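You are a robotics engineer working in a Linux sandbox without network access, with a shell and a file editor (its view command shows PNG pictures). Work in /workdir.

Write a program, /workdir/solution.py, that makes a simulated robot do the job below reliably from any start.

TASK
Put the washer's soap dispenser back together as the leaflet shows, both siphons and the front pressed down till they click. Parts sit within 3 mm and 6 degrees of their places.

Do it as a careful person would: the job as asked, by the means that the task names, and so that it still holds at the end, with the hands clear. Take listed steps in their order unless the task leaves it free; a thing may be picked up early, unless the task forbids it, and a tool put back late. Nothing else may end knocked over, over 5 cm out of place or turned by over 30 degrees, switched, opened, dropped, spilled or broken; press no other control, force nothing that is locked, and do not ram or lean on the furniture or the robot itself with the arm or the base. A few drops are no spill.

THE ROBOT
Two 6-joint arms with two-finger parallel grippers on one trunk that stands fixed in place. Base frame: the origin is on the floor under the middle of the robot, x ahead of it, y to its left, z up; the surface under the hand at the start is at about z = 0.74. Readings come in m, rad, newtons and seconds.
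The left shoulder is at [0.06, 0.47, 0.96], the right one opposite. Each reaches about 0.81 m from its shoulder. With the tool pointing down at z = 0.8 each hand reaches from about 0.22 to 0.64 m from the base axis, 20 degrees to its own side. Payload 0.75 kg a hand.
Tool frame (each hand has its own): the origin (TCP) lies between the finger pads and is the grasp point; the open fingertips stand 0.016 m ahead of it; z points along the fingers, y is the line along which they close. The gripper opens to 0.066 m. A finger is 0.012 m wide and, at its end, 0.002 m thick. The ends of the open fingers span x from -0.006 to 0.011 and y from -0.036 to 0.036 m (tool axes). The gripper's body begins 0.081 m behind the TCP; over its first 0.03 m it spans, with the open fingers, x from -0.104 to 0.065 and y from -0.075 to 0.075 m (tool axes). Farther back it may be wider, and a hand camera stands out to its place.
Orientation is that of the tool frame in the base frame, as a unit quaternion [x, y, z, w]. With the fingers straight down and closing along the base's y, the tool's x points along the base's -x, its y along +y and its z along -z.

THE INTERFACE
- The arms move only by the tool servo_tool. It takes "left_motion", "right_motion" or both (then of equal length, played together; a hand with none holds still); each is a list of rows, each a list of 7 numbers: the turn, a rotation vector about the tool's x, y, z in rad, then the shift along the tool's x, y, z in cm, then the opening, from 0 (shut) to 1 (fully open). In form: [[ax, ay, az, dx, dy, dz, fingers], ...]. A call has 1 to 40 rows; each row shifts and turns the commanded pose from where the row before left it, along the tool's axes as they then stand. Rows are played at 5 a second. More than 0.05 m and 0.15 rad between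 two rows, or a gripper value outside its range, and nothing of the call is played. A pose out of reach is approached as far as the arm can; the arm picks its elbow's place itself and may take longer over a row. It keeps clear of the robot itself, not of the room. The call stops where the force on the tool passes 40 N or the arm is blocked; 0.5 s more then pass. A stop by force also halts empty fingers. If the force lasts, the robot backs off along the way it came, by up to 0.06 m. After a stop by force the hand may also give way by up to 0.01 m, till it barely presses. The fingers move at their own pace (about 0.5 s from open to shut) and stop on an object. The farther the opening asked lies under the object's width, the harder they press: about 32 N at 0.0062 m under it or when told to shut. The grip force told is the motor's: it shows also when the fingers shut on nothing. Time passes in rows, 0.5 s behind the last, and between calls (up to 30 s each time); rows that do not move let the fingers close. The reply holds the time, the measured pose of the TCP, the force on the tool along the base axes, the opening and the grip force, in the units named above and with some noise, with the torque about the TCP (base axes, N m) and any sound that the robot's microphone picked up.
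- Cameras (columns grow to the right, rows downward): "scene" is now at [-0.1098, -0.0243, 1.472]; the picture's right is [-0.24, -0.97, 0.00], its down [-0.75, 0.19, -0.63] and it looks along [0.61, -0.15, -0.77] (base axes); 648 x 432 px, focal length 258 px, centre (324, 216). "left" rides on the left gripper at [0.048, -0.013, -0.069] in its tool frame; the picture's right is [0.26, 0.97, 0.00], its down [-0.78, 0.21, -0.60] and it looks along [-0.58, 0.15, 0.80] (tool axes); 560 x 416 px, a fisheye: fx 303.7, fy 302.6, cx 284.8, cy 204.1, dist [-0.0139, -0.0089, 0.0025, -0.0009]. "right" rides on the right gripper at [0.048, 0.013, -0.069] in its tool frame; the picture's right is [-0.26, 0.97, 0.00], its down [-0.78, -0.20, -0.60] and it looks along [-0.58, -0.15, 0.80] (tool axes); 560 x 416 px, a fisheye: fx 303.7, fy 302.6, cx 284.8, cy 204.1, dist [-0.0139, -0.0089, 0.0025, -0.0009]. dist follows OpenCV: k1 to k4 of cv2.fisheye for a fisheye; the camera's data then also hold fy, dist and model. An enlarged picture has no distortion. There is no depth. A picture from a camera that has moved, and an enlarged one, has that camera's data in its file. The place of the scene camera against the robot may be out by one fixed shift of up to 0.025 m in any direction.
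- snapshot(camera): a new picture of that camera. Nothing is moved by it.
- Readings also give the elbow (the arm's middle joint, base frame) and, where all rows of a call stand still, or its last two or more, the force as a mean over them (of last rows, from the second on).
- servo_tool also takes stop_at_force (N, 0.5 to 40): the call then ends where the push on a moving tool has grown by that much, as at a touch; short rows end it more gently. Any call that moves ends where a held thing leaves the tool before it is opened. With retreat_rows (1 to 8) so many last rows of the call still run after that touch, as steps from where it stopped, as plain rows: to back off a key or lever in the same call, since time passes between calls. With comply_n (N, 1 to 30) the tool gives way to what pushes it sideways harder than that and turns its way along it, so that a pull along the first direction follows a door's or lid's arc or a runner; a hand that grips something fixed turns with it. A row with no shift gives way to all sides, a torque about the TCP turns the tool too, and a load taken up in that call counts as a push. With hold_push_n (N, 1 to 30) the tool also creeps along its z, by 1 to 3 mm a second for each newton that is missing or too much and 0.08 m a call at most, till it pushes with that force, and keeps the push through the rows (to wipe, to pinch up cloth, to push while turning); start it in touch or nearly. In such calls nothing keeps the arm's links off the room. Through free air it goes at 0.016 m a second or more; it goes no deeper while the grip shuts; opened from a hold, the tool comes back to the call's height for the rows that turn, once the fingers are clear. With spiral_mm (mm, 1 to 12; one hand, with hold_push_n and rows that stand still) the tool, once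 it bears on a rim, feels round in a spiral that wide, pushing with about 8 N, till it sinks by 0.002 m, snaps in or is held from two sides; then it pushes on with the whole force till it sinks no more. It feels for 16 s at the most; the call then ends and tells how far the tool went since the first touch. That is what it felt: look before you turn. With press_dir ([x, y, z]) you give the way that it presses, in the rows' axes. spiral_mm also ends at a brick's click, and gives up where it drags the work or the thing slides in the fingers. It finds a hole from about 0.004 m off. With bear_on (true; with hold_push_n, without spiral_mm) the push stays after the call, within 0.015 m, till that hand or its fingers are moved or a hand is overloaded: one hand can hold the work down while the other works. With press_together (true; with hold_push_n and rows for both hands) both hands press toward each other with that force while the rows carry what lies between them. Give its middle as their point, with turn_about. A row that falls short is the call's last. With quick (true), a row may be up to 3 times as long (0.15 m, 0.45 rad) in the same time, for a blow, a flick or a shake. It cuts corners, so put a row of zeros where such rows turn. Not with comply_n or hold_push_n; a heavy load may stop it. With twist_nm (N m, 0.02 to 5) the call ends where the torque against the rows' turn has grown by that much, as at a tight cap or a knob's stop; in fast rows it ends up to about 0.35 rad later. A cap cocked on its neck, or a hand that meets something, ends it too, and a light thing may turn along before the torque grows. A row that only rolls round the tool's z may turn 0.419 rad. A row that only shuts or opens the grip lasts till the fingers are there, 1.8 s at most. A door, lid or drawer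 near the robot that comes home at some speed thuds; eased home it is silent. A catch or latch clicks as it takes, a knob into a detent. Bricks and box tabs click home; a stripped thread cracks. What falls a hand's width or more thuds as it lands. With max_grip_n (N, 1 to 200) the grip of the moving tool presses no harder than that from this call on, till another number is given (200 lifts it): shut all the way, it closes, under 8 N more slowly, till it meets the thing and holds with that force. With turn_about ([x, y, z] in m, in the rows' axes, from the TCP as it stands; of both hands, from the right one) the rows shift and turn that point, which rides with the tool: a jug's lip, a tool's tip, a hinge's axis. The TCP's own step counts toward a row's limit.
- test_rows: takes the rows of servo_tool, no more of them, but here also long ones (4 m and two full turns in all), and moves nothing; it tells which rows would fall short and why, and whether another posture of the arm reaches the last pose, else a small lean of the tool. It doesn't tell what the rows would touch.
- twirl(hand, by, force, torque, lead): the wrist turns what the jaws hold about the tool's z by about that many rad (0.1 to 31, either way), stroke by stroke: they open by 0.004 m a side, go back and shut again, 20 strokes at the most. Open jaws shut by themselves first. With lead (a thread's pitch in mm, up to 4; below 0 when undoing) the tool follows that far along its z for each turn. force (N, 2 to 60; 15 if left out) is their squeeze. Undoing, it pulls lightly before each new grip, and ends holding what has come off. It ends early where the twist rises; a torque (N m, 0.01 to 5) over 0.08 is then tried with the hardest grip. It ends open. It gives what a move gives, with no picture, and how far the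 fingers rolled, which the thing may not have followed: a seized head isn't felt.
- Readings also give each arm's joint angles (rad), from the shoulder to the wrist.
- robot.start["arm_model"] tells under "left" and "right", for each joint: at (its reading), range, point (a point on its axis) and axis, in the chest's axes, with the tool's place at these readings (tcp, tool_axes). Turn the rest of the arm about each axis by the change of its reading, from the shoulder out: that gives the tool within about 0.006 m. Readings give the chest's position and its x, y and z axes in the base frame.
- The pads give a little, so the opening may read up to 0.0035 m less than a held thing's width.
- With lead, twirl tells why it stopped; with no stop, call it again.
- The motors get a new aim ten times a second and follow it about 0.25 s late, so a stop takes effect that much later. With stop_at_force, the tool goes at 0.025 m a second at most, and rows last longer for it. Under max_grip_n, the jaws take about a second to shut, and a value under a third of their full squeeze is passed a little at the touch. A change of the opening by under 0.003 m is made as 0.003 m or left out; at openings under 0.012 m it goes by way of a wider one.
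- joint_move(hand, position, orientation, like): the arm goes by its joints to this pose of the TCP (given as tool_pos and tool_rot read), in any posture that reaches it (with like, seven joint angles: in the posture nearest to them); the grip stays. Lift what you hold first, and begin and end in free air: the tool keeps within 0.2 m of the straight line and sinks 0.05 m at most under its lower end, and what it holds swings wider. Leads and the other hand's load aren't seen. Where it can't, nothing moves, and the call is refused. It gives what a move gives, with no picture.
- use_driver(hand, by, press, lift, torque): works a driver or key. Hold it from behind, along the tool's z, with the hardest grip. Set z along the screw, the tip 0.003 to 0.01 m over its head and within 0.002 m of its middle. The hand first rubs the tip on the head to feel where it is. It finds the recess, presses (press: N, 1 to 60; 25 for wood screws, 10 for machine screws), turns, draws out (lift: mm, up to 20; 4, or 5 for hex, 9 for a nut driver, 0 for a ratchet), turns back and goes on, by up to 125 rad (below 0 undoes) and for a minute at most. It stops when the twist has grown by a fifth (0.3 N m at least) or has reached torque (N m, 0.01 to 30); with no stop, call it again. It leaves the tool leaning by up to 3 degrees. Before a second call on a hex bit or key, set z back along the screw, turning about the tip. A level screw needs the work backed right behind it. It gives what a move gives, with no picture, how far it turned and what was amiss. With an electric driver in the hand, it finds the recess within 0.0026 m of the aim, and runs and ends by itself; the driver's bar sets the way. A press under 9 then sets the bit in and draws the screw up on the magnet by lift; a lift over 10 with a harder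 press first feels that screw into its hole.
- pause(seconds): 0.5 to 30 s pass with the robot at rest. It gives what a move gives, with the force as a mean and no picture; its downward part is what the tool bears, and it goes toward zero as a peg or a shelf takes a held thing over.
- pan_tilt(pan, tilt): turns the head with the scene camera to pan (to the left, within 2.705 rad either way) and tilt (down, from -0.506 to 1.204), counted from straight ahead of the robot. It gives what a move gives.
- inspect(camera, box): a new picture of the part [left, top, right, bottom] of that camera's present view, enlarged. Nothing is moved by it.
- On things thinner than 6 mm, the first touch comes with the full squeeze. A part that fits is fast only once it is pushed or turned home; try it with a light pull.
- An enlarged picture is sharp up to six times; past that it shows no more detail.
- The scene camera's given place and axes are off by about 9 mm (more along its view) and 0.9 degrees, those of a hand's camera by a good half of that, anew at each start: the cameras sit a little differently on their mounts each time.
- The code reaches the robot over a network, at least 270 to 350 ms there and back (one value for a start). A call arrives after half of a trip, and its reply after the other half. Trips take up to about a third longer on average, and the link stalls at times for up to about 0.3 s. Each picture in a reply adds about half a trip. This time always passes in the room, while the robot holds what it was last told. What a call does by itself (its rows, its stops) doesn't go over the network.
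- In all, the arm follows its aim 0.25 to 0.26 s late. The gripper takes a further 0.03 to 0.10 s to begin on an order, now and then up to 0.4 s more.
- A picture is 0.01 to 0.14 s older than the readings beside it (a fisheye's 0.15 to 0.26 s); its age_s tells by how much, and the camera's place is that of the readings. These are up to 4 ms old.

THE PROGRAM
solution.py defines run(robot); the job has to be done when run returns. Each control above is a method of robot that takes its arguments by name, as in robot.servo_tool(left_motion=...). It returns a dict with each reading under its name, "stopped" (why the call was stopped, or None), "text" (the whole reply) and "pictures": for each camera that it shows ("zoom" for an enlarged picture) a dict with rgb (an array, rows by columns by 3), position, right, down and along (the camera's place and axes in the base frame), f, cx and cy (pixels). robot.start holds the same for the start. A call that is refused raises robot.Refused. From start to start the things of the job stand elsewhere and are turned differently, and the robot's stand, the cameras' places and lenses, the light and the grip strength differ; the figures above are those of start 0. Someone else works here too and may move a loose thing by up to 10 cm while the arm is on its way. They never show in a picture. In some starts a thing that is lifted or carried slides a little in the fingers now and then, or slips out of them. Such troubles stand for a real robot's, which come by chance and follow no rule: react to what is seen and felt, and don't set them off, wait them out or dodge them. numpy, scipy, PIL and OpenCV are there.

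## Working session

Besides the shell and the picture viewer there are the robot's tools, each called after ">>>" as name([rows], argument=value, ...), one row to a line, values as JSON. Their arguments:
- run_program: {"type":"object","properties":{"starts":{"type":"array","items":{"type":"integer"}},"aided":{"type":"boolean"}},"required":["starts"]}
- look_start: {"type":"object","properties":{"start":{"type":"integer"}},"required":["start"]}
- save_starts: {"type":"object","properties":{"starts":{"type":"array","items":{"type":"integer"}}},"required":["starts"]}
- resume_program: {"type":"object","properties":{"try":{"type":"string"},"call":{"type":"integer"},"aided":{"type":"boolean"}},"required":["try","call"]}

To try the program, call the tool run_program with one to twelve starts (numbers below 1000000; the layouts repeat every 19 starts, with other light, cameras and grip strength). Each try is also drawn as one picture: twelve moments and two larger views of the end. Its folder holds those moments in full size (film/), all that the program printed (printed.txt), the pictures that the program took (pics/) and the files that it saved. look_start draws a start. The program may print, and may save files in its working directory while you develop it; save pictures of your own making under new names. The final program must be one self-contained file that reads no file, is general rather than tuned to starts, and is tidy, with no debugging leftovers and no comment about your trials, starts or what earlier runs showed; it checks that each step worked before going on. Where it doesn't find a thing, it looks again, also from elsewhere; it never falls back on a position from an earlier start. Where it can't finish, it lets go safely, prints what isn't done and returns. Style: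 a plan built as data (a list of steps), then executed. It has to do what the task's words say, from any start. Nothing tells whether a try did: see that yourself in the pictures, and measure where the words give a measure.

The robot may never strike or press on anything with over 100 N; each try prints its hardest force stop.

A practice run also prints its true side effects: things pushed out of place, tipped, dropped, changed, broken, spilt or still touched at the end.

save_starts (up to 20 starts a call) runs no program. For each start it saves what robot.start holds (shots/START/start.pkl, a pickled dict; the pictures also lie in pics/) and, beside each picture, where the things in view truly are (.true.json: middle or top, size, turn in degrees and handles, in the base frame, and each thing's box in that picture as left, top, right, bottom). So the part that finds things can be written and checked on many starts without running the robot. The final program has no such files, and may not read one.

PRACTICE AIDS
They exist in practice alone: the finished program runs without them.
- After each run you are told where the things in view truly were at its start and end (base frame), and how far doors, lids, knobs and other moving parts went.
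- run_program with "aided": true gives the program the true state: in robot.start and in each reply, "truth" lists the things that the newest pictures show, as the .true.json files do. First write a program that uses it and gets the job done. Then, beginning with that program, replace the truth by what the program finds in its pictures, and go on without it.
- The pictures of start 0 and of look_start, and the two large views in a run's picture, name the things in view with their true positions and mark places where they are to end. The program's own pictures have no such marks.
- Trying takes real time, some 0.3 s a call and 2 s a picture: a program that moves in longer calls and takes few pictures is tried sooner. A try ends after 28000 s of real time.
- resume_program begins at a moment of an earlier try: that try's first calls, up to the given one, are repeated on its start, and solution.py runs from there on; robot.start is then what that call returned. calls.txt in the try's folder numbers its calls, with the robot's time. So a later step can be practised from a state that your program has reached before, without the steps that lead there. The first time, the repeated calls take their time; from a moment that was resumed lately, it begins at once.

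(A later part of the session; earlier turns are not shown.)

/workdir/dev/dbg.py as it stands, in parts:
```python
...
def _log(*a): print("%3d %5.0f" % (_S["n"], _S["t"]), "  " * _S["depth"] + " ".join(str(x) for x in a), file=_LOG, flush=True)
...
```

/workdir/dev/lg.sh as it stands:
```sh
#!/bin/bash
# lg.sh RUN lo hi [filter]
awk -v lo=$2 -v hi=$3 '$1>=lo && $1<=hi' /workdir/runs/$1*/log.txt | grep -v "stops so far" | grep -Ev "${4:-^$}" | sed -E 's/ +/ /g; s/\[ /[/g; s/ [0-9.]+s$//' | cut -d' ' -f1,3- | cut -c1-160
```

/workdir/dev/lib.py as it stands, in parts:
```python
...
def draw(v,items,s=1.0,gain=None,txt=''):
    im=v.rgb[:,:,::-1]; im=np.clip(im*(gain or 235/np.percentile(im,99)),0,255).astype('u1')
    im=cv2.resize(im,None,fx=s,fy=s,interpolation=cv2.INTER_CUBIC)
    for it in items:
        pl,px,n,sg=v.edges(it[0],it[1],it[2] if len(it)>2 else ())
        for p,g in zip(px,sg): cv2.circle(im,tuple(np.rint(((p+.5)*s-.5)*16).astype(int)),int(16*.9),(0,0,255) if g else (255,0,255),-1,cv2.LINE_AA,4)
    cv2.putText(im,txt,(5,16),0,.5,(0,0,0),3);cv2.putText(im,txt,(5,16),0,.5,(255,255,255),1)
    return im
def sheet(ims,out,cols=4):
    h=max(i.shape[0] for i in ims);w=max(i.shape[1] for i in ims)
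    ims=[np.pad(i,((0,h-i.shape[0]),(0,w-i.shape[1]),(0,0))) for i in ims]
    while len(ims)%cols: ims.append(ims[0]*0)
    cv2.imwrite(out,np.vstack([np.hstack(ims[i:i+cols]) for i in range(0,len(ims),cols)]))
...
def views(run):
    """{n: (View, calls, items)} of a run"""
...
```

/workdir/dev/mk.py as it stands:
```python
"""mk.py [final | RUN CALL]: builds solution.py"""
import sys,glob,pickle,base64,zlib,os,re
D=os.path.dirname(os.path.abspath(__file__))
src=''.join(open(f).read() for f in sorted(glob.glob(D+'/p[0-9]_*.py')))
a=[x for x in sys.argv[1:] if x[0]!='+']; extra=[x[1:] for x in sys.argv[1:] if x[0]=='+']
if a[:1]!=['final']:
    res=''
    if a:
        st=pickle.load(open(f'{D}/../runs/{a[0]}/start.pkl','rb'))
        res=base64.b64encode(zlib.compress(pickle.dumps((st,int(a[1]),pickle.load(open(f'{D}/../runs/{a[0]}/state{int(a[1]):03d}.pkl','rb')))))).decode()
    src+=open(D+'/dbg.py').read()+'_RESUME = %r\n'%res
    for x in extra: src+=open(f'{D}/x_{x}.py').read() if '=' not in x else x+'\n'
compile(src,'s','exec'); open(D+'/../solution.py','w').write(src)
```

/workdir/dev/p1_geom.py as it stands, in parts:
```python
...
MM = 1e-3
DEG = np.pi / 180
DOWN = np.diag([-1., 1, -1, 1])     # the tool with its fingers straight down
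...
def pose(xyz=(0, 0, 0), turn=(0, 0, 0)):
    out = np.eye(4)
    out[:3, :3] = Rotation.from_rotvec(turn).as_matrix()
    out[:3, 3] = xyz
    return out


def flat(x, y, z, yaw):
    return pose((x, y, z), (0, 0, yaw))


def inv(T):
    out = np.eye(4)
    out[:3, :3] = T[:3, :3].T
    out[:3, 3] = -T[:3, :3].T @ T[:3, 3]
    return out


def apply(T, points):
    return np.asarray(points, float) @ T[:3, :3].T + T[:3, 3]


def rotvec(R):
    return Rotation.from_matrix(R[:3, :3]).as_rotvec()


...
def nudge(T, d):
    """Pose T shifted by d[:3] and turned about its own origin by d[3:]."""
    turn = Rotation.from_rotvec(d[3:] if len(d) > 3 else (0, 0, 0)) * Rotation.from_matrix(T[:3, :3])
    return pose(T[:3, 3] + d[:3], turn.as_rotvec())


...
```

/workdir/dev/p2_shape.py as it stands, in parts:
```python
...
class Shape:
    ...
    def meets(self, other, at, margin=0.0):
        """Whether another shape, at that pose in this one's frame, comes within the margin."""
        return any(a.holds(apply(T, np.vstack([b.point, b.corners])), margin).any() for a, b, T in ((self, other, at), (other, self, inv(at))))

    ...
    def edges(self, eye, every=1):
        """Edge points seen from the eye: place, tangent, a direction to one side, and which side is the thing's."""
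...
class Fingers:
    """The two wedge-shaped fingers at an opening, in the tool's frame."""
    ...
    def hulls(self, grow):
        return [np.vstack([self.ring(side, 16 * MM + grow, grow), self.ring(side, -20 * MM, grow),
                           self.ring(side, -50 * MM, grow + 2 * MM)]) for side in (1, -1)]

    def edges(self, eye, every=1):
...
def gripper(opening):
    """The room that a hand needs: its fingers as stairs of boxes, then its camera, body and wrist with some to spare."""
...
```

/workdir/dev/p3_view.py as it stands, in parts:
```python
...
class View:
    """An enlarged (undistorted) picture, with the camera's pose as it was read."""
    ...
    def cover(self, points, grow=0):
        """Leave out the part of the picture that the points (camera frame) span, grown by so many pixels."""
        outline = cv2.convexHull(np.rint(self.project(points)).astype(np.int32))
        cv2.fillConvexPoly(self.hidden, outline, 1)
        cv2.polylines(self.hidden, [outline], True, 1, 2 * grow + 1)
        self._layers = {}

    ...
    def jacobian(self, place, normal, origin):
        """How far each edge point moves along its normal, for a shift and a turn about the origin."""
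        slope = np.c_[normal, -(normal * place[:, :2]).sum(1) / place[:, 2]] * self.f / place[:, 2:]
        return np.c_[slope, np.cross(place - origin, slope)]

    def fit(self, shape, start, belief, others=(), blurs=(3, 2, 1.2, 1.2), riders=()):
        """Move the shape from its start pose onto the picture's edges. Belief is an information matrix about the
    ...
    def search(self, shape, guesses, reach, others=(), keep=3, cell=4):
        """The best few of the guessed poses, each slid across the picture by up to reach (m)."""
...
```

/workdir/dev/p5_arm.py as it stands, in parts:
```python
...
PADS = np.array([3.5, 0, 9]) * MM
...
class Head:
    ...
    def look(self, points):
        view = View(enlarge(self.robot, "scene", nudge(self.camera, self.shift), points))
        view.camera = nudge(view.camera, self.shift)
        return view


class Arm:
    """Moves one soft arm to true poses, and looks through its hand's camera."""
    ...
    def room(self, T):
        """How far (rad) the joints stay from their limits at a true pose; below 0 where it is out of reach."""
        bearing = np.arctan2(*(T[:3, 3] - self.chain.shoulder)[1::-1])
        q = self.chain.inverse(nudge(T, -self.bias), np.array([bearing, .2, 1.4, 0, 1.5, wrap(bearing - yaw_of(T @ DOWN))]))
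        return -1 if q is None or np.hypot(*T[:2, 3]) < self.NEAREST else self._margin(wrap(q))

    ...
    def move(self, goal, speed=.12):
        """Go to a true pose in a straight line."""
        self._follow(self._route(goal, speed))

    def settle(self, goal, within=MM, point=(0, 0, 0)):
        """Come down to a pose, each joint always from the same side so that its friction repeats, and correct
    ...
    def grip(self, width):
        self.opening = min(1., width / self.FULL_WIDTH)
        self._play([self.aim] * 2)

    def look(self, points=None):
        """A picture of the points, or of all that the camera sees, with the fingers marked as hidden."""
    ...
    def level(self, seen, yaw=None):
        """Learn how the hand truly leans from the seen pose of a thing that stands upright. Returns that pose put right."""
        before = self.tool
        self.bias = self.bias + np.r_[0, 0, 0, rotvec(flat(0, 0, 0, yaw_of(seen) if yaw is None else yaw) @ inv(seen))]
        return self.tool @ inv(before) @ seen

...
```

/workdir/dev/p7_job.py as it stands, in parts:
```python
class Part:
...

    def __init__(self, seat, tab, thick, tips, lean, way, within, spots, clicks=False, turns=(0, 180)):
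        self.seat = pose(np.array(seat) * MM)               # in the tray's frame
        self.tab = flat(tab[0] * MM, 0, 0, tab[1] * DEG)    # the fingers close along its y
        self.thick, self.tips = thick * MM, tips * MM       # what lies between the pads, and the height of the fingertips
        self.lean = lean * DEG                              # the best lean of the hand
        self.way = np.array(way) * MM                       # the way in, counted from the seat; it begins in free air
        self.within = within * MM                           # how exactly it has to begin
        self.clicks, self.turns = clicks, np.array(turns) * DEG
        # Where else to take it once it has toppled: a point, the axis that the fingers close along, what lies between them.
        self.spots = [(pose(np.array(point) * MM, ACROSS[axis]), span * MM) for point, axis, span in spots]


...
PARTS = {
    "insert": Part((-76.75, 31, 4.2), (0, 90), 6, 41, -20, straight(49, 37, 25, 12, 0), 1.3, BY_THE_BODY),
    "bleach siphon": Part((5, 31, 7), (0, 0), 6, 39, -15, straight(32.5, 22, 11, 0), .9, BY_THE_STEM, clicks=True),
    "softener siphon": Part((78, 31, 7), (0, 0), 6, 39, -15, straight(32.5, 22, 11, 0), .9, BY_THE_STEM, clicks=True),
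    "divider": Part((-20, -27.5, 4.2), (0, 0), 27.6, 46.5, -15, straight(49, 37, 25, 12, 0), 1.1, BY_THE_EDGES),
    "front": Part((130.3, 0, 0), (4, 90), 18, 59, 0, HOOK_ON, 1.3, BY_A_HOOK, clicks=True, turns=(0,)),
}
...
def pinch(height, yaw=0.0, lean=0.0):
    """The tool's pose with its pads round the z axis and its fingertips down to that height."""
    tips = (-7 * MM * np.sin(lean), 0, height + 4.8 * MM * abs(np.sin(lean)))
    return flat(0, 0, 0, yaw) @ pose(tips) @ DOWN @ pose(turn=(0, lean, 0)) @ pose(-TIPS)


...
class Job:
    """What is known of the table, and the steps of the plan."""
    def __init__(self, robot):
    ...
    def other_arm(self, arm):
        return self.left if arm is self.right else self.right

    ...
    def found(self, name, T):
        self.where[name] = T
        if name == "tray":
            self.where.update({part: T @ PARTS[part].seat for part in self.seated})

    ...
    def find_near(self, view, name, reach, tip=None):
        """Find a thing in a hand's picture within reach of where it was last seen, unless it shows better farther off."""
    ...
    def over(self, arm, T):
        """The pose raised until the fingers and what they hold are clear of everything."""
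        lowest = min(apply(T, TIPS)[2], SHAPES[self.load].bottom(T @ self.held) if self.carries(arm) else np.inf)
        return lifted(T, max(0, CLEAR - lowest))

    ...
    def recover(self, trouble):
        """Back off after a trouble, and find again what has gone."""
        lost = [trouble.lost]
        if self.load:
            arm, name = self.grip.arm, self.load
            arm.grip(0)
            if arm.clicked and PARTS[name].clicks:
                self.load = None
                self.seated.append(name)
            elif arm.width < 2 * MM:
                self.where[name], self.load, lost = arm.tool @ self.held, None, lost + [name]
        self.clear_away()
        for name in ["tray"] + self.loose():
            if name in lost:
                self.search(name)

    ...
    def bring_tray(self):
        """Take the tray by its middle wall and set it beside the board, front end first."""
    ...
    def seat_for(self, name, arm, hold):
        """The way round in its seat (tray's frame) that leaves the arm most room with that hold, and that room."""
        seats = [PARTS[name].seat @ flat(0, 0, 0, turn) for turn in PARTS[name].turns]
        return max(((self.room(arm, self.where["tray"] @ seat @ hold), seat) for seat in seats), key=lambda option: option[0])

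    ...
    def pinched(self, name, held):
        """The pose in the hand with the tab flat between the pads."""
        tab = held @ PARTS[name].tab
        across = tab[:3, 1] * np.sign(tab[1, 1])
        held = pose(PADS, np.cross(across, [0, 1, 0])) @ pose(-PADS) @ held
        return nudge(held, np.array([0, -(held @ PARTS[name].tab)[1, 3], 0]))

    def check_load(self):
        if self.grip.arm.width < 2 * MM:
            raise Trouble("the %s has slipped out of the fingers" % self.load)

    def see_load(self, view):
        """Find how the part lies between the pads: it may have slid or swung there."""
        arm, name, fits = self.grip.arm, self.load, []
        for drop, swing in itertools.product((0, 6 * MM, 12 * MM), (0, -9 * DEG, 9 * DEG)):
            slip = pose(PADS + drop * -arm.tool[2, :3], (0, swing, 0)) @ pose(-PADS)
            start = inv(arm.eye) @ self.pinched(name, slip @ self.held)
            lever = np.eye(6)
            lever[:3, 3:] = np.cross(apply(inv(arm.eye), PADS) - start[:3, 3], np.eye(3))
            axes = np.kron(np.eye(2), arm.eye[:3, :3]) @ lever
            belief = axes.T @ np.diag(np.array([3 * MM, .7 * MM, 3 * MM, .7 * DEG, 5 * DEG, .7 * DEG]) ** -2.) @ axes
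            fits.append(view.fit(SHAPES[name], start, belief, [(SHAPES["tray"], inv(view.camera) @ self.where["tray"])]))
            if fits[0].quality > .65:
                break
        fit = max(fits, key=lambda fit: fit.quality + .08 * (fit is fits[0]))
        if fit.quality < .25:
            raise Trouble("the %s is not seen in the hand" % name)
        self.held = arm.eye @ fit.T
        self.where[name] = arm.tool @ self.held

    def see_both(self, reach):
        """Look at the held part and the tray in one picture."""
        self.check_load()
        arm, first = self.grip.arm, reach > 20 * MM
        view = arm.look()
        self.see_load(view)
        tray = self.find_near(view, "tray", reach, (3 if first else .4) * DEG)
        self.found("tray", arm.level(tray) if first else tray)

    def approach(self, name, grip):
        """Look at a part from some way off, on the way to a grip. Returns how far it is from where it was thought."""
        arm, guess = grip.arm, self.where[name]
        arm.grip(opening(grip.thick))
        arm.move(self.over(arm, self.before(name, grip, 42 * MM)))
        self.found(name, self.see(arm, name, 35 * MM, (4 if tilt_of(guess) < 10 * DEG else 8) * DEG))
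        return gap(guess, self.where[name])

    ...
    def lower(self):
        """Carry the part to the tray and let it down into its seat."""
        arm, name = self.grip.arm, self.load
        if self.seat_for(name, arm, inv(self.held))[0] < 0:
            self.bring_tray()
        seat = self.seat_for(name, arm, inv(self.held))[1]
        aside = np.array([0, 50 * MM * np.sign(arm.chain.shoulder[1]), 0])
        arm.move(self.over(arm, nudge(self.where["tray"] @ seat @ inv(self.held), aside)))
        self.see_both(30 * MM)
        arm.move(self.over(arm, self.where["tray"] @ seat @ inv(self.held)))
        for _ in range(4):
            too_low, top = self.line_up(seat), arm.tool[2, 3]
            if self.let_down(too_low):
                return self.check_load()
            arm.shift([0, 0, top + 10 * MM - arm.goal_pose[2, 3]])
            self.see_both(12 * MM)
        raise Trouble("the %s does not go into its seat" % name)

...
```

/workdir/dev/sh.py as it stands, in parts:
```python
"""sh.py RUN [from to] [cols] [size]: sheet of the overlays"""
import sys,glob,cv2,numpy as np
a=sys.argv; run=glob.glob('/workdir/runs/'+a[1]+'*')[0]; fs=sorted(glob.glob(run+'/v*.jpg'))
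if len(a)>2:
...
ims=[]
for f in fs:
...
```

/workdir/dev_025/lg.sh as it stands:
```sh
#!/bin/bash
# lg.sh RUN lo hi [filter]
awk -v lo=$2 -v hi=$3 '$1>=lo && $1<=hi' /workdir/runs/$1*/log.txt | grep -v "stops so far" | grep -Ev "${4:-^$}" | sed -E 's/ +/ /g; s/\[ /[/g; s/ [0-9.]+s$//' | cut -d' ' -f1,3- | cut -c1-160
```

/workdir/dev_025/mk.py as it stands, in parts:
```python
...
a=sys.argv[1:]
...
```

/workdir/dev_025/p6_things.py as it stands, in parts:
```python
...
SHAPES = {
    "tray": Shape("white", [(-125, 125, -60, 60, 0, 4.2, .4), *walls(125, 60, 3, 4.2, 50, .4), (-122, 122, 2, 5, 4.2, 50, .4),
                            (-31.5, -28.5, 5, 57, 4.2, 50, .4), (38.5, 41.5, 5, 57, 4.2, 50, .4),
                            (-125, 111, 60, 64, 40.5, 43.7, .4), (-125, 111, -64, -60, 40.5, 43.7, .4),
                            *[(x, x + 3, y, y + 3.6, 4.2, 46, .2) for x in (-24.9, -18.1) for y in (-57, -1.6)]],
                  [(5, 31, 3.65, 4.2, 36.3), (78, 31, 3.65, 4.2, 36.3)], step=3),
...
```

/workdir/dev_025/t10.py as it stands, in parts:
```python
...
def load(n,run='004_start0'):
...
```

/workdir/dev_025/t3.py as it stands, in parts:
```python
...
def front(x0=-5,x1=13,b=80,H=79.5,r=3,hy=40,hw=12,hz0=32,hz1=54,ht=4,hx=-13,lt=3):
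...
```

View /tmp/a.jpg

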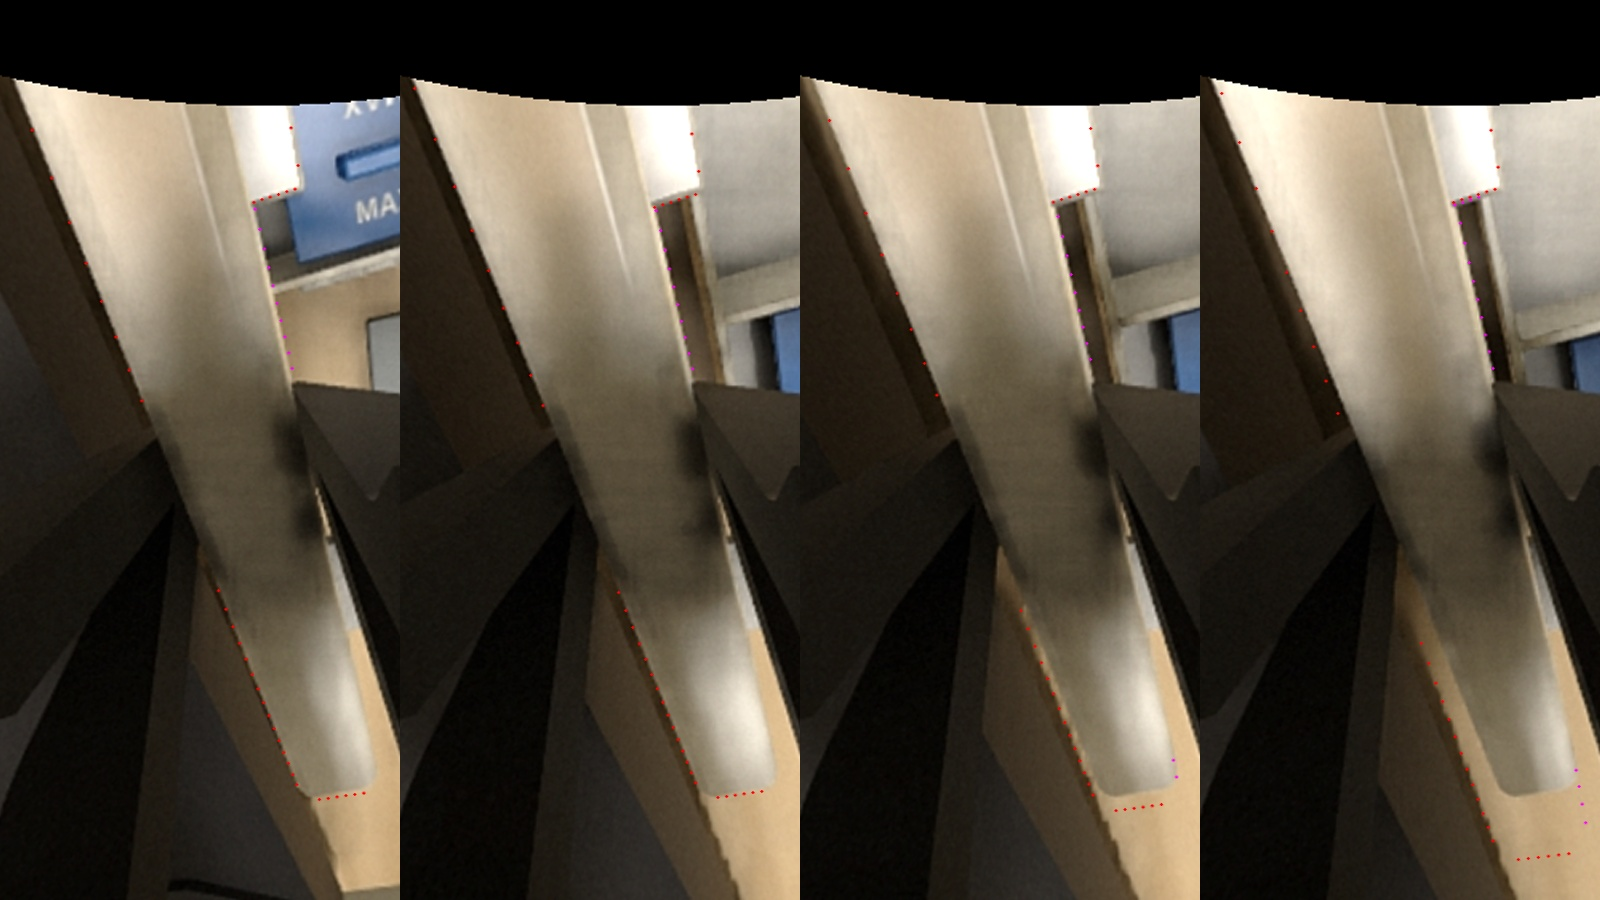

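```bash
cd /workdir/dev; cat > t28.py <<'E'
"""collect in-hand sequences into /tmp/seq_NAME.pkl"""
from lib import *
import re
for name in PARTS:
    S=SHAPES[name]; out=[]
    for r in sorted(glob.glob('/workdir/runs/02[3-7]_*')):
        run=r.split('/')[-1]; log=open(r+'/log.txt').read()
        eye=None; seq=[]; pre=None
        for n,(v,c,it) in views(run).items():
            mine=[i for i in it if i[0] is S]
            if not mine or not v.tag.endswith(name): continue
            if v.rgb.shape[0]==560:
                if seq: out.append((run,pre,seq))
                seq=[]; pre=mine[-1][1]
            elif v.rgb.shape[0]==680 and pre is not None and re.search(r'^ *%d +\d+ +fit '%n,log,re.M):
                seq.append((n,cv2.imencode('.png',v.rgb.astype('u1'))[1],np.packbits(v.hidden),v.camera,mine[0][1],[T for s,T in mine[0][2]],mine[0][3]))
        if seq: out.append((run,pre,seq))
    pickle.dump(out,open('/tmp/seq_%s.pkl'%name[:4],'wb')); print(name,len(out),sum(len(o[2]) for o in out))
E
time python3 t28.py; cat > t29.py <<'E'
from lib import *
for run,pre,seq in pickle.load(open('/tmp/seq_fron.pkl','rb')):
    print(run,' '.join('%.0f,%.0f,%.0f(%.0f)'%(*(apply(inv(pre)@s[4],(0,0,40))-(0,0,.0)-np.array([0,0,40]))[1:]*0+ (apply(inv(pre)@s[4],(0,0,.04))-[0,0,.04])[1:]*1e3,rotvec(inv(pre)@s[4])[0]/DEG,s[6]*10) for s in seq))
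E
python3 t29.py
```

```text
insert 24 93
bleach siphon 22 72
softener siphon 22 89
divider 22 109
front 21 329
023_start2 0,0,-0(9) 1,1,-1(9) 1,3,-1(3) 2,4,-0(8) 1,4,-2(9) 0,5,-4(9) -1,5,-7(9) -2,4,-8(9) -3,5,-8(9) -3,5,-8(7) -3,8,-7(9) -4,3,-7(9) -3,2,-8(9) -4,3,-8(9) -3,1,-4(5) 1,-5,1(9) 2,-4,3(9) 2,-4,3(9) 4,0,5(9) 4,0,5(9) 3,-3,3(9) 4,-4,4(9) 4,-5,4(9) 4,-5,4(9) 4,-5,4(9)
023_start3 -1,2,-1(7) 1,2,1(4) -2,7,-7(8) -1,6,-4(4) 1,6,2(7) 1,6,2(7) 1,6,2(7)
023_start3 1,1,0(9)
023_start4 2,-2,4(7) 3,-3,7(7) 5,-3,9(7)
024_start1 1,0,-0(8) 1,1,0(8) 2,1,0(8) 2,1,0(8) 6,3,10(8) 6,4,10(8) 6,4,10(8) 6,4,10(8) 7,4,10(8) 7,4,11(8) 8,4,11(8) 8,5,11(8) 8,5,11(8) 8,5,11(8) 11,7,22(8) 11,7,22(8) 11,7,22(7)
024_start4 -1,-0,1(8) -1,-0,1(8) -1,-0,1(8) -1,-0,1(8) -1,-0,1(9) -0,-0,3(8) -0,-0,3(9) -0,-0,3(8)
024_start5 0,-1,-1(8) 0,-0,-0(8) 0,-1,-0(8) -0,-1,-0(8) -0,-1,-0(8) 1,-1,0(8) 1,-1,0(8) 1,-1,0(8) 1,-1,0(8) 0,-1,0(8) 0,-1,1(8) 1,-1,0(8) 1,-1,0(8) 1,-1,0(8) 1,-1,0(8) 1,-1,1(8) 1,-1,0(8) 1,-1,0(8) 1,-1,0(8) 1,-1,0(8) 1,-1,1(8) 1,-1,1(8) 1,-1,1(8) 1,-1,0(8) 1,-1,0(8) 2,-1,1(8) 2,-1,1(8) 2,-1,1(8) 1,-1,1(8) 2,-1,1(8) 2,-1,1(8) 2,-1,1(8) 1,-1,1(8) 2,-1,1(8) 2,-1,1(8) 2,-1,1(8) 3,-1,1(8) 3,-1,1(8) 3,-1,1(8) 2,-1,1(8) 3,-1,1(8) 3,-1,1(8) 3,-1,1(8) 4,-0,1(8) 3,-0,1(8) 4,-0,1(8) 4,-0,1(8) 4,-0,1(8) 3,-0,1(8) 2,-0,1(8) 2,-1,2(8) 2,-1,1(8) 2,-1,2(8) 2,-1,2(8) 2,-1,2(8) 1,-1,2(8) 2,-1,3(8) 2,-1,3(8) 2,-1,3(8) 2,-1,3(8) 2,-1,3(8) 2,-1,4(8) 3,-1,4(8) 3,-1,4(8) 3,-1,4(8) 3,-0,5(8) 3,-0,5(9) 3,-0,5(8) 2,-0,5(8) 2,-0,5(8) 3,-0,7(8) 3,-0,7(8) 3,-0,7(8) 3,-0,7(8) 3,-0,7(8) 4,-0,8(8) 4,0,8(8) 4,1,9(8) 4,1,9(8) 4,1,9(8) 5,1,12(8) 5,1,12(8) 5,1,12(8) 5,1,12(8) 5,1,12(8) 6,1,14(8) 6,0,13(8) 5,1,14(9) 5,1,14(9) 5,0,13(8) 6,1,16(9) 6,0,15(8) 6,1,16(9) 6,0,15(8) 6,1,16(9) 6,0,17(8) 6,0,17(8) 6,1,17(9) 6,0,17(9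) 6,1,17(9) 7,1,18(9) 7,1,18(9) 7,1,18(9) 8,1,18(8) 7,1,18(9) 7,1,18(9) 8,1,20(9) 8,1,20(9) 8,1,20(8) 8,1,20(8) 8,1,20(9) 9,2,21(9) 9,1,21(9) 9,1,21(9) 9,1,21(8) 9,1,21(8) 10,2,22(9) 10,2,22(9) 10,2,22(9) 10,2,22(9) 10,2,22(8) 10,2,23(9) 10,2,23(9) 11,2,23(9) 11,2,23(9) 11,3,23(9) 11,3,24(9) 11,4,25(9) 12,3,24(8) 12,4,25(9) 12,3,24(9) 12,4,26(9) 12,4,26(9) 13,4,26(9) 13,4,26(9) 14,4,27(9) 14,5,27(9) 14,5,27(9) 14,5,27(9) 14,5,27(9) 15,6,28(9) 15,5,28(9) 15,6,28(9) 15,5,28(8) 15,5,28(9) 15,6,29(9) 15,6,28(9) 15,6,28(9) 15,6,29(9) 15,6,28(9) 16,7,30(9)
024_start6 -0,0,0(9) -0,1,-0(8) -1,1,0(8) -1,1,0(8) -1,1,0(8) -0,1,1(8) -0,1,1(9) -0,1,1(8) -0,1,1(9) 4,1,12(8) 4,2,12(8) 4,2,12(9) 4,2,12(9) 8,3,23(7) 8,3,23(7) 8,3,23(8) 8,3,23(8) 8,3,23(8) 9,3,24(8) 9,3,24(7) 9,3,24(8) 9,3,24(8) 9,3,24(8)
024_start7 -1,-3,-1(8) -1,-4,-0(8) -1,-4,-0(8) -1,-4,-0(8)
025_start10 -1,1,-0(6) -1,3,-1(8) -1,3,-1(8)
025_start11 -1,-1,0(8) -2,-1,1(8) -2,-1,1(8)
025_start12 -0,1,0(8) -1,1,0(8) -1,1,1(8) -2,1,1(9) -4,2,2(7)
025_start5 0,-0,1(7) -0,1,0(8) -0,2,-1(8) -2,2,-3(8) -3,2,-3(8) -4,3,-3(8) -4,3,-3(8)
025_start9 -0,2,-0(7) 0,2,-1(7) 0,2,-1(7) 0,2,-1(6)
026_start12 1,-1,2(4) 2,-1,5(4) 1,-1,6(3) 1,-1,7(3) 1,-1,7(3)
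026_start13 -1,0,-0(9) -0,0,-0(9) -0,0,-0(8) -2,-5,-2(8) -2,-4,-3(8) -2,-4,-3(7)
026_start18 -0,1,-0(9) -0,1,-1(7) -0,1,-1(7)
026_start19 -0,-0,0(9) -1,-0,-0(9) -1,-4,1(9) -1,-4,0(9)
026_start8 1,4,9(5) -0,-1,2(5) -0,-1,2(5) 3,0,13(4) 3,-1,10(4) 3,-1,10(4) 3,-1,10(4) 6,-1,17(4) 6,0,18(5) 6,1,19(5)
027_start15 -0,0,0(5) 0,-1,-1(5) -0,1,-1(5) -0,3,0(5) 0,4,2(5) 2,5,3(5) 1,7,3(5) 0,5,3(5) 1,8,4(5) 2,9,6(5) 2,11,7(5) 2,13,7(5) 2,13,7(4) 3,14,10(5) 3,16,13(5) 3,16,15(6) 3,14,16(6) 2,14,16(5) 1,12,15(6) 1,11,14(5) 1,12,14(6) 1,12,14(6) 0,12,12(6) 3,11,13(5) 5,-1,11(5) 9,-12,14(6) 9,-11,15(6) 9,-11,15(7) 9,-11,15(7) 9,-11,15(7) 9,-11,15(6) 9,-12,15(6) 9,-12,15(6) 9,-12,15(6)
027_start20 -1,-0,2(8) -1,-1,1(8) -1,0,4(7) 0,2,7(6) 0,4,10(5) 0,6,12(5)
real	3m54.467s
user	3m42.157s
sys	0m6.411s
```

```bash
cd /workdir/dev; cat > t30.py <<'E'
from lib import *
S=SHAPES['front']; ims=[]
def mkview(s):
    v=View(dict(rgb=cv2.imdecode(s[1],1),f=340,cx=430,cy=340,right=s[3][:3,0],down=s[3][:3,1],along=s[3][:3,2],position=s[3][:3,3])); v.hidden=np.unpackbits(s[2]).reshape(v.hidden.shape).copy(); return v
if __name__=='__main__':
  for run,pre,seq in pickle.load(open('/tmp/seq_fron.pkl','rb')):
    if run in ('027_start15','026_start8','026_start12','025_start5','023_start4','026_start19'):
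        for s in (seq[0],seq[2]): ims.append(draw(mkview(s),[(S,pre)],1.15,txt=run+' %d'%s[0])[50:700,300:580])
  sheet(ims,'/tmp/a.jpg',6)
E
python3 t30.py
```

```text
(no output)
```

View /tmp/a.jpg

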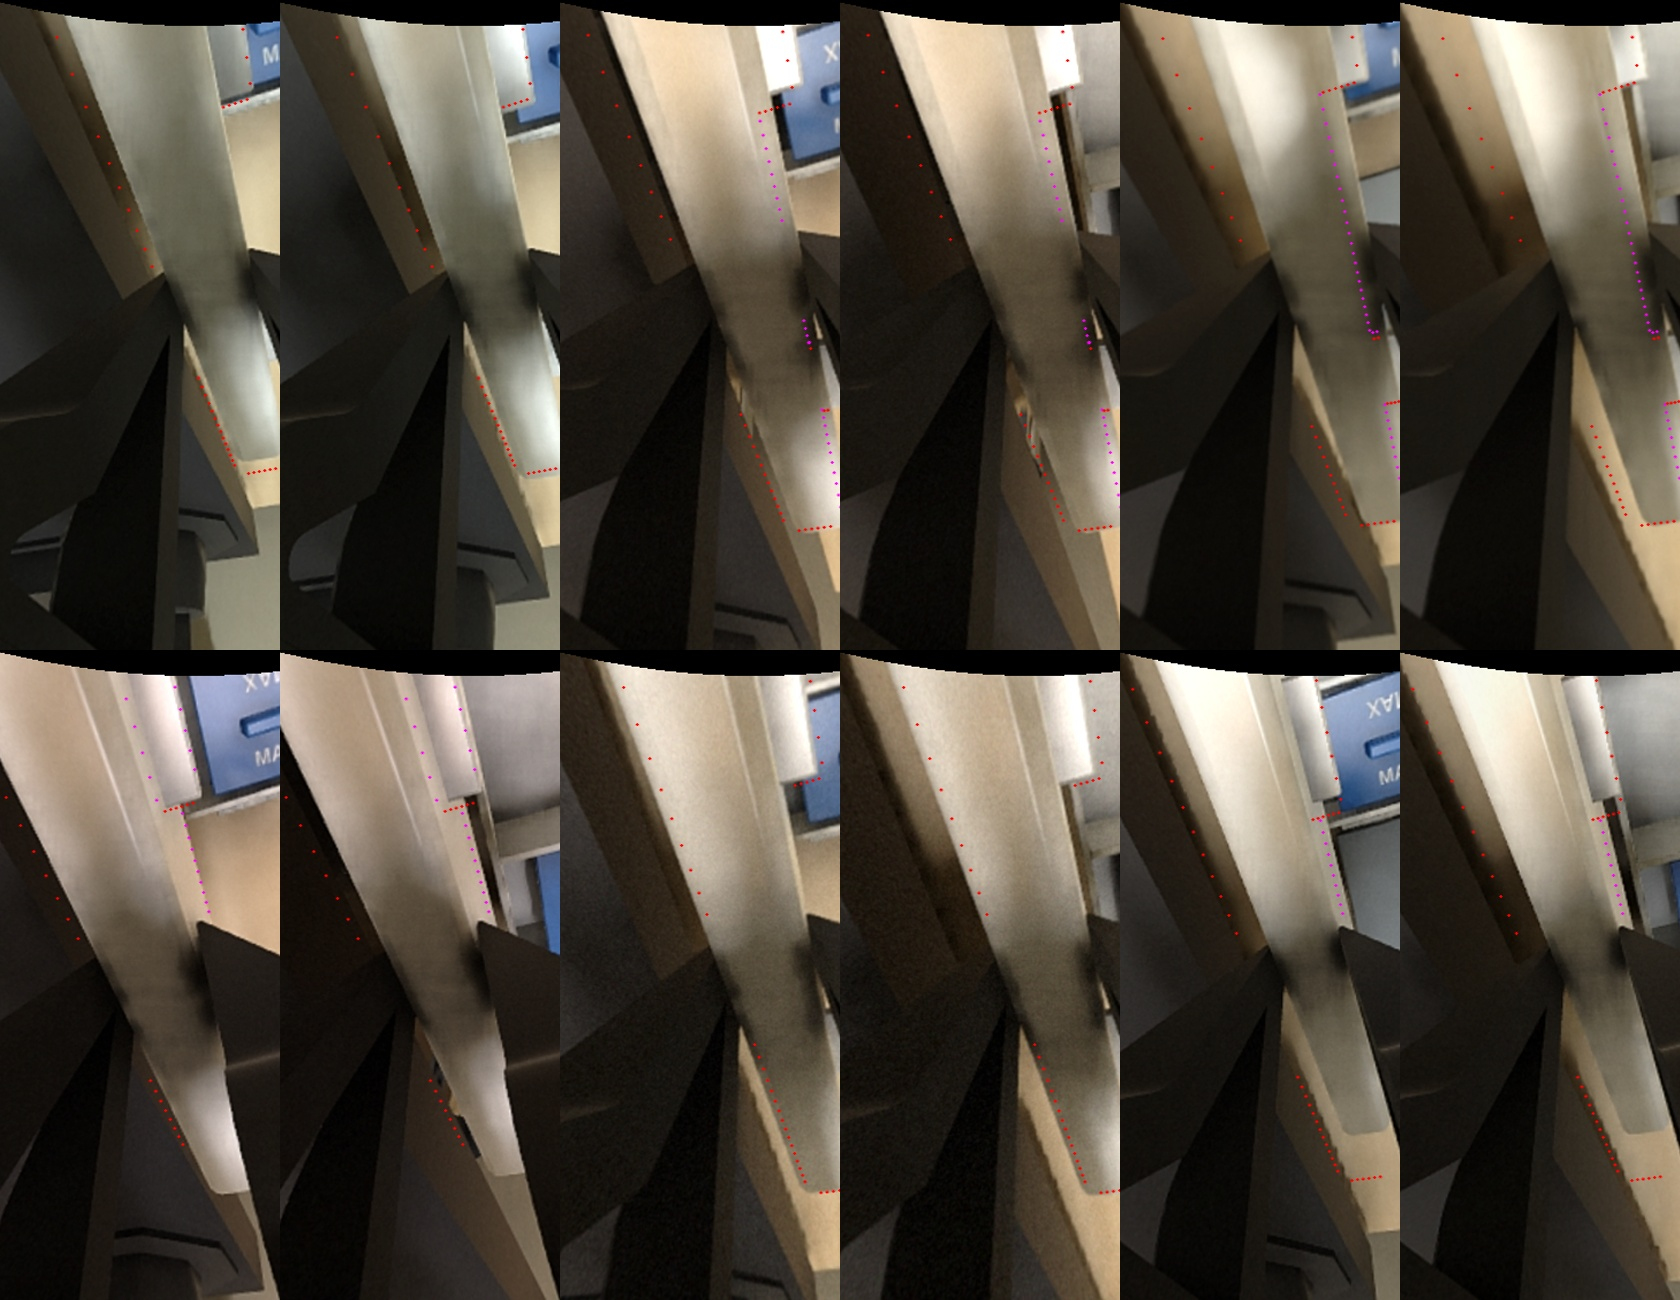

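```bash
cd /workdir/dev; cat > x_peek.py <<'E'
_lu = Job.line_up
def _line_up(self, seat):
    arm = self.grip.arm
    start = pose(PARTS["front"].way[0]) @ seat
    arm.settle(self.where["tray"] @ start @ inv(self.held), MM, self.held[:3, 3])
    self.see_both(6 * MM)
    F = self.where["front"]
    pts = np.vstack([apply(F, SHAPES["front"].corners), apply(self.where["tray"], SHAPES["tray"].corners)])
    def show(v):
        for n in ("front", "tray"): _S["items"].append((SHAPES[n], inv(v.camera) @ self.where[n], [], 0))
    show(self.head.look(pts))
    other = self.left
    for xyz, yaw, lean in (((.46, .16, .90), 180, 15), ((.36, .20, .88), -130, 15), ((.22, .22, .86), -80, 25), ((.45, .10, .87), 180, 25)):
        T = flat(*xyz, yaw * DEG) @ DOWN @ pose(turn=(0, -lean * DEG, 0))
        _log("room", other.room(T))
        try:
            other.move(T); show(other.look())
        except Trouble as e: _log(e)
    raise SystemError
Job.line_up = _line_up
E
python3 mk.py 027_start20 192 +peek; grep -n "" ../runs/027_start20/calls.txt | sed -n 190,196p
```

```text
190:190 493.0 s servo_tool
191:191 493.4 s snapshot
192:192 494.5 s inspect
193:193 497.2 s servo_tool
194:194 504.2 s servo_tool
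195:195 504.6 s inspect
196:196 506.6 s servo_tool
```

>>> resume_program(try="027_start20", call=192)

```text
start 20: the program ran to its end; ended at 585 s after 32 calls; force stops 0; side effects: sd front is still touched; picture: runs/028_start20/film.png
truly, at the start (base frame, m): soap dispenser middle [0.395, 0.146, 0.765], turned 0.0 degrees; soap divider middle [0.356, -0.314, 0.778], turned -93.0 degrees; prewash insert middle [0.42, -0.096, 0.778], turned 134.0 degrees; bleach siphon middle [0.331, -0.256, 0.774], turned 141.0 degrees; softener siphon middle [0.404, -0.243, 0.774], turned -93.0 degrees; dispenser front middle [0.353, -0.388, 0.786], turned -93.0 degrees; draining board middle [0.359, -0.256, 0.752], turned -93.0 degrees
truly, at the end (base frame, m): soap dispenser middle [0.364, 0.02, 0.765], turned -180.0 degrees; soap divider middle [0.384, 0.049, 0.776], turned 0.0 degrees; prewash insert middle [0.44, -0.009, 0.776], turned -179.0 degrees; bleach siphon middle [0.359, -0.011, 0.775], turned 0.0 degrees; softener siphon middle [0.286, -0.011, 0.775], turned 180.0 degrees; dispenser front middle [0.224, 0.02, 0.824], turned -179.0 degrees; draining board middle [0.361, -0.256, 0.752], turned -93.0 degrees
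truly, parts that move: bottom letter boxes door turns from 0 (shut) to 105 (open) degrees: 0 at the start, 0 to 0 on the way, 0 at the end; third letter boxes door turns from 0 (shut) to 105 (open) degrees: 0 at the start, 0 to 0 on the way, 0 at the end
Traceback (most recent call last):
  File "solution.py", line 1502, in run
    _run(r)
    ~~~~^^^
  File "solution.py", line 1362, in run
    getattr(job, step)(*things)
    ~~~~~~~~~~~~~~~~~~^^^^^^^^^
  File "solution.py", line 1467, in g
    try: return f(self, *a, **k)
                ~^^^^^^^^^^^^^^^
  File "solution.py", line 1303, in put_in
    self.lower()
    ~~~~~~~~~~^^
  File "solution.py", line 1280, in lower
    too_low, top = self.line_up(seat), arm.tool[2, 3]
                   ~~~~~~~~~~~~^^^^^^
  File "solution.py", line 1527, in _line_up
    raise SystemError
SystemError
```

```bash
cd /workdir; dev/lg.sh 028_start20 212 240 | head -30; python3 dev/sh.py 028_start20 215-240 2 800
```

```text
212 move (229.7 9.7 923.6) yaw -88.6 tilt 0.6 bend 1.08 miss [3.9 -0.4 -6. ] mm [-0.9 -0.9 -0.4] deg
215 settle x3 bend 1.20 miss [-0.1 0.9 -0.1] mm [-0.1 0.1 0.3] deg
216 fit front q0.65 first 0.65 d [-3.2 -0.7 -1.5] mm [0.4 -2.8 0.2] deg
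216 find tray q0.66 m7.5 (365.5 14.3 735.7) yaw -178.8 tilt 0.4 d [1.8 -2. 2.4] mm [0.3 0.3 -0.1] deg
216 see_both off seat [7.2 1.2 51. ] mm [3.4 -0.3 0.2] deg pads [3.6 0.1 65. ] mm 
217 room 0.6034713886451637
219 move (460.0 160.0 900.0) yaw 180.0 tilt 15.0 bend 0.94 miss [0.2 0.7 -0.4] mm [0.2 -0. -0. ] deg
220 room 0.7400567910348277
221 move (360.0 200.0 880.0) yaw -130.0 tilt 15.0 bend 1.81 miss [0.3 1.2 -0. ] mm [-0.1 -0.2 -0.4] deg
222 room 0.07478256526470012
223 move (220.0 220.0 860.0) yaw -80.0 tilt 25.0 bend 2.56 miss [0.2 0.3 1.6] mm [-0.3 -0.4 -0.5] deg
224 room -1
224 the left hand cannot reach there
224 Traceback (most recent call last):
```

View /tmp/a.jpg

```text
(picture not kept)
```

```bash
cd /workdir/dev; cat > t31.py <<'E'
from lib import *
st=pickle.load(open('/workdir/runs/027_start20/start.pkl','rb'))
class R: start=st
L,Rr=Arm(R,'left'),Arm(R,'right')
F,Tr=SHAPES['front'],SHAPES['tray']
tray=flat(.372,.03,.74,np.pi); front=tray@pose((4*MM,0,53*MM))@PARTS['front'].seat
def vis(arm,T,holder):
    cam=T@arm.eye; back=inv(cam)
    v=View(dict(rgb=np.ones((170,215,3))*100,f=85,cx=107.5,cy=85,right=cam[:3,0],down=cam[:3,1],along=cam[:3,2],position=cam[:3,3]))
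    x,y=np.meshgrid((np.arange(215)-107)/85,(np.arange(170)-84.5)/85); r=np.hypot(x,y); a=np.arctan(r)
    v.hidden=((np.abs(a*y/r)>204/303)|(np.abs(a*x/r)>280/303)).astype('u1')
    for h in Fingers(.066).hulls(2*MM): v.cover(apply(inv(arm.eye),h))
    for s in (1,-1): v.cover(apply(inv(arm.eye),np.array([(x,s*y,z) for x in (-30,15) for y in (36,70) for z in (-25,-60)])*MM))
    out=[]
    for S,W in ((F,front),(Tr,tray)):
        oth=[(gripper(.018),back@holder)]
        pl,px,n,sg=v.edges(S,back@W,oth,margin=2); al=len(v.edges(S,back@W,(),margin=None)[0]); 
        J=v.jacobian(pl,n,apply(back@front,(0,0,.04)))*4; 
        out.append((len(pl)/max(al,1),np.kron(np.eye(2),cam[:3,:3])@(J.T@J)@np.kron(np.eye(2),cam[:3,:3]).T/ (S is F and 1 or 3)))
    return out
res=[]; rng=np.random.default_rng(0)
holder=front@PARTS['front'].tab@pinch(.059,0,0)
if Rr.room(holder)<0: holder=front@PARTS['front'].tab@pinch(.059,np.pi,0)
print(Rr.room(holder))
for x,y,z,yaw,lean,roll in itertools.product((.33,.37,.41),(.10,.14,.18),(.87,.91),(-170,-155,-140,-125),(25,35,45),(0,)):
    T=flat(x,y,z,yaw*DEG)@DOWN@pose(turn=(0,-lean*DEG,0))
    room=min(L.room(nudge(T,np.array(d))) for d in ((.025,-.03,0),(-.025,.04,0),(0,0,.08)))
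    if room<.15 or gripper(.066).meets(gripper(.018),inv(T)@holder,.03): continue
    (f,If),(t,It)=vis(L,T,holder)
    If=If+np.diag([1/.001**2,0,0,0,1/DEG**2,1/DEG**2]); C=np.linalg.inv(If+1e-3*np.eye(6))+np.linalg.inv(It+1e-3*np.eye(6)); sd=np.sqrt(np.diag(C))
    res.append((f+.7*t,x,y,z,yaw,lean,room,f,t,sd[:3]*1e3,sd[3:]/DEG))
for r in sorted(res,key=lambda r:-r[0])[:25]: print('%.2f %.2f %.2f %.2f %d %d room %.2f f %.2f t %.2f %s %s'%r)
E
python3 t31.py
```

```text
0.44105300415983223
1.57 0.41 0.18 0.91 -155 25 room 0.73 f 0.95 t 0.89 [0.45 0.39 0.29] [0.15 0.33 0.2 ]
1.56 0.41 0.18 0.91 -140 45 room 0.78 f 0.89 t 0.96 [0.45 0.45 0.25] [0.13 0.34 0.2 ]
1.54 0.41 0.18 0.91 -140 35 room 0.82 f 0.85 t 0.98 [0.55 0.57 0.31] [0.15 0.35 0.21]
1.53 0.33 0.18 0.91 -125 35 room 0.81 f 0.91 t 0.89 [0.3  0.5  0.33] [0.14 0.23 0.15]
1.53 0.41 0.18 0.91 -155 35 room 0.62 f 0.94 t 0.84 [0.48 0.43 0.31] [0.15 0.35 0.22]
1.52 0.37 0.18 0.91 -140 35 room 1.02 f 0.93 t 0.85 [0.38 0.46 0.31] [0.14 0.29 0.17]
1.52 0.41 0.14 0.91 -155 35 room 0.41 f 0.95 t 0.80 [0.42 0.29 0.27] [0.14 0.33 0.21]
1.51 0.41 0.18 0.91 -140 25 room 0.87 f 0.88 t 0.90 [0.49 0.49 0.32] [0.16 0.34 0.2 ]
1.51 0.41 0.14 0.87 -155 45 room 0.29 f 0.95 t 0.80 [0.4  0.29 0.19] [0.11 0.34 0.21]
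1.51 0.41 0.18 0.87 -140 45 room 0.78 f 0.85 t 0.95 [0.51 0.56 0.19] [0.12 0.36 0.2 ]
1.51 0.37 0.18 0.91 -125 35 room 0.87 f 0.82 t 0.98 [0.41 0.56 0.33] [0.15 0.29 0.17]
1.51 0.37 0.18 0.91 -125 45 room 0.96 f 0.83 t 0.96 [0.38 0.51 0.29] [0.14 0.28 0.18]
1.50 0.41 0.18 0.87 -140 25 room 0.89 f 0.95 t 0.79 [0.4  0.4  0.21] [0.12 0.31 0.19]
1.50 0.33 0.18 0.91 -125 45 room 0.90 f 0.91 t 0.84 [0.28 0.47 0.28] [0.13 0.23 0.15]
1.50 0.41 0.14 0.87 -155 35 room 0.49 f 0.95 t 0.78 [0.4  0.29 0.21] [0.12 0.34 0.21]
1.49 0.37 0.18 0.91 -140 45 room 1.01 f 0.94 t 0.80 [0.37 0.45 0.27] [0.13 0.29 0.2 ]
1.48 0.41 0.18 0.87 -140 35 room 0.87 f 0.88 t 0.85 [0.47 0.49 0.21] [0.13 0.35 0.2 ]
1.47 0.37 0.18 0.87 -140 45 room 1.02 f 0.94 t 0.76 [0.35 0.45 0.2 ] [0.12 0.3  0.2 ]
1.47 0.41 0.18 0.87 -155 35 room 0.68 f 0.95 t 0.75 [0.45 0.42 0.24] [0.12 0.35 0.21]
1.47 0.41 0.14 0.91 -155 45 room 0.27 f 0.95 t 0.73 [0.41 0.29 0.24] [0.14 0.34 0.21]
1.46 0.41 0.18 0.87 -155 25 room 0.79 f 0.95 t 0.73 [0.41 0.37 0.22] [0.12 0.33 0.2 ]
1.45 0.37 0.18 0.87 -125 45 room 0.88 f 0.80 t 0.93 [0.42 0.62 0.23] [0.12 0.31 0.19]
1.44 0.41 0.18 0.91 -155 45 room 0.42 f 0.87 t 0.82 [0.47 0.42 0.27] [0.14 0.37 0.27]
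1.44 0.41 0.18 0.87 -155 45 room 0.51 f 0.90 t 0.78 [0.46 0.43 0.21] [0.12 0.38 0.24]
1.40 0.33 0.18 0.91 -140 35 room 0.96 f 0.90 t 0.72 [0.35 0.48 0.33] [0.15 0.27 0.19]
```

```bash
cd /workdir/dev; python3 - <<'E'
s=open('p7_job.py').read()
s=s.replace("def __init__(self, seat, tab, thick, tips, lean, way, within, spots, clicks=False, turns=(0, 180)):","def __init__(self, seat, tab, thick, tips, lean, way, within, spots, clicks=False, turns=(0, 180), edge_on=False):")
s=s.replace("""        self.clicks, self.turns = clicks, np.array(turns) * DEG
""","""        self.clicks, self.turns = clicks, np.array(turns) * DEG
        self.edge_on = edge_on                              # the holding hand sees too little of it, so the other one watches
""")
s=s.replace("clicks=True, turns=(0,)),","clicks=True, turns=(0,), edge_on=True),")
s=s.replace('''        arm, name, fits = self.grip.arm, self.load, []
        for drop, swing in''','''        arm, name, fits = self.grip.arm, self.load, []
        eye = inv(arm.tool) @ view.camera
        for drop, swing in''')
s=s.replace("start = inv(arm.eye) @ self.pinched(name, slip @ self.held)","start = inv(eye) @ self.pinched(name, slip @ self.held)")
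s=s.replace("np.cross(apply(inv(arm.eye), PADS) - start[:3, 3], np.eye(3))","np.cross(apply(inv(eye), PADS) - start[:3, 3], np.eye(3))")
s=s.replace("axes = np.kron(np.eye(2), arm.eye[:3, :3]) @ lever","axes = np.kron(np.eye(2), eye[:3, :3]) @ lever")
s=s.replace("self.held = arm.eye @ fit.T","self.held = eye @ fit.T")
old=s[s.index("    def see_both(self"):s.index("    def approach(self")]
new='''    def lookout(self, arm):
        """The pose from which a hand sees the tray and the back of the front."""
        side = 1 if arm is self.right else -1
        return self.where["tray"] @ flat(0, side * .15, .165, -side * 40 * DEG) @ DOWN @ pose(turn=(0, -38 * DEG, 0))

    def see_both(self, reach):
        """Find the held part and the tray in one picture."""
        self.check_load()
        arm, first, edge_on = self.grip.arm, reach > 20 * MM, PARTS[self.load].edge_on
        view = arm.look()
        self.where[self.load] = arm.tool @ self.held
        if not edge_on:
            self.see_load(view)
        tray = self.find_near(view, "tray", reach, (3 if first else .4) * DEG)
        self.found("tray", arm.level(tray) if first else tray)
        if edge_on and not first:
            view = self.other_arm(arm).look()
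            view.camera = tray @ inv(self.find_near(view, "tray", 45 * MM)) @ view.camera
            self.see_load(view)

'''
s=s.replace(old,new)
s=s.replace('''        arm, name = self.grip.arm, self.load
        if self.seat_for(name, arm, inv(self.held))[0] < 0:
            self.bring_tray()
''','''        arm, name = self.grip.arm, self.load
        watchers = [self.other_arm(arm)] * PARTS[name].edge_on
        if min([self.seat_for(name, arm, inv(self.held))[0]] + [watcher.room(self.lookout(watcher)) for watcher in watchers]) < 0:
            self.bring_tray()
''')
s=s.replace('''        arm.move(self.over(arm, self.where["tray"] @ seat @ inv(self.held)))
        for _ in range(4):''','''        arm.move(self.over(arm, self.where["tray"] @ seat @ inv(self.held)))
        for watcher in watchers:
            watcher.grip(Arm.FULL_WIDTH)
            watcher.move(self.lookout(watcher))
        for _ in range(4):''')
open('p7_job.py','w').write(s)
E
python3 mk.py 027_start15 192
```

```text
(no output)
```

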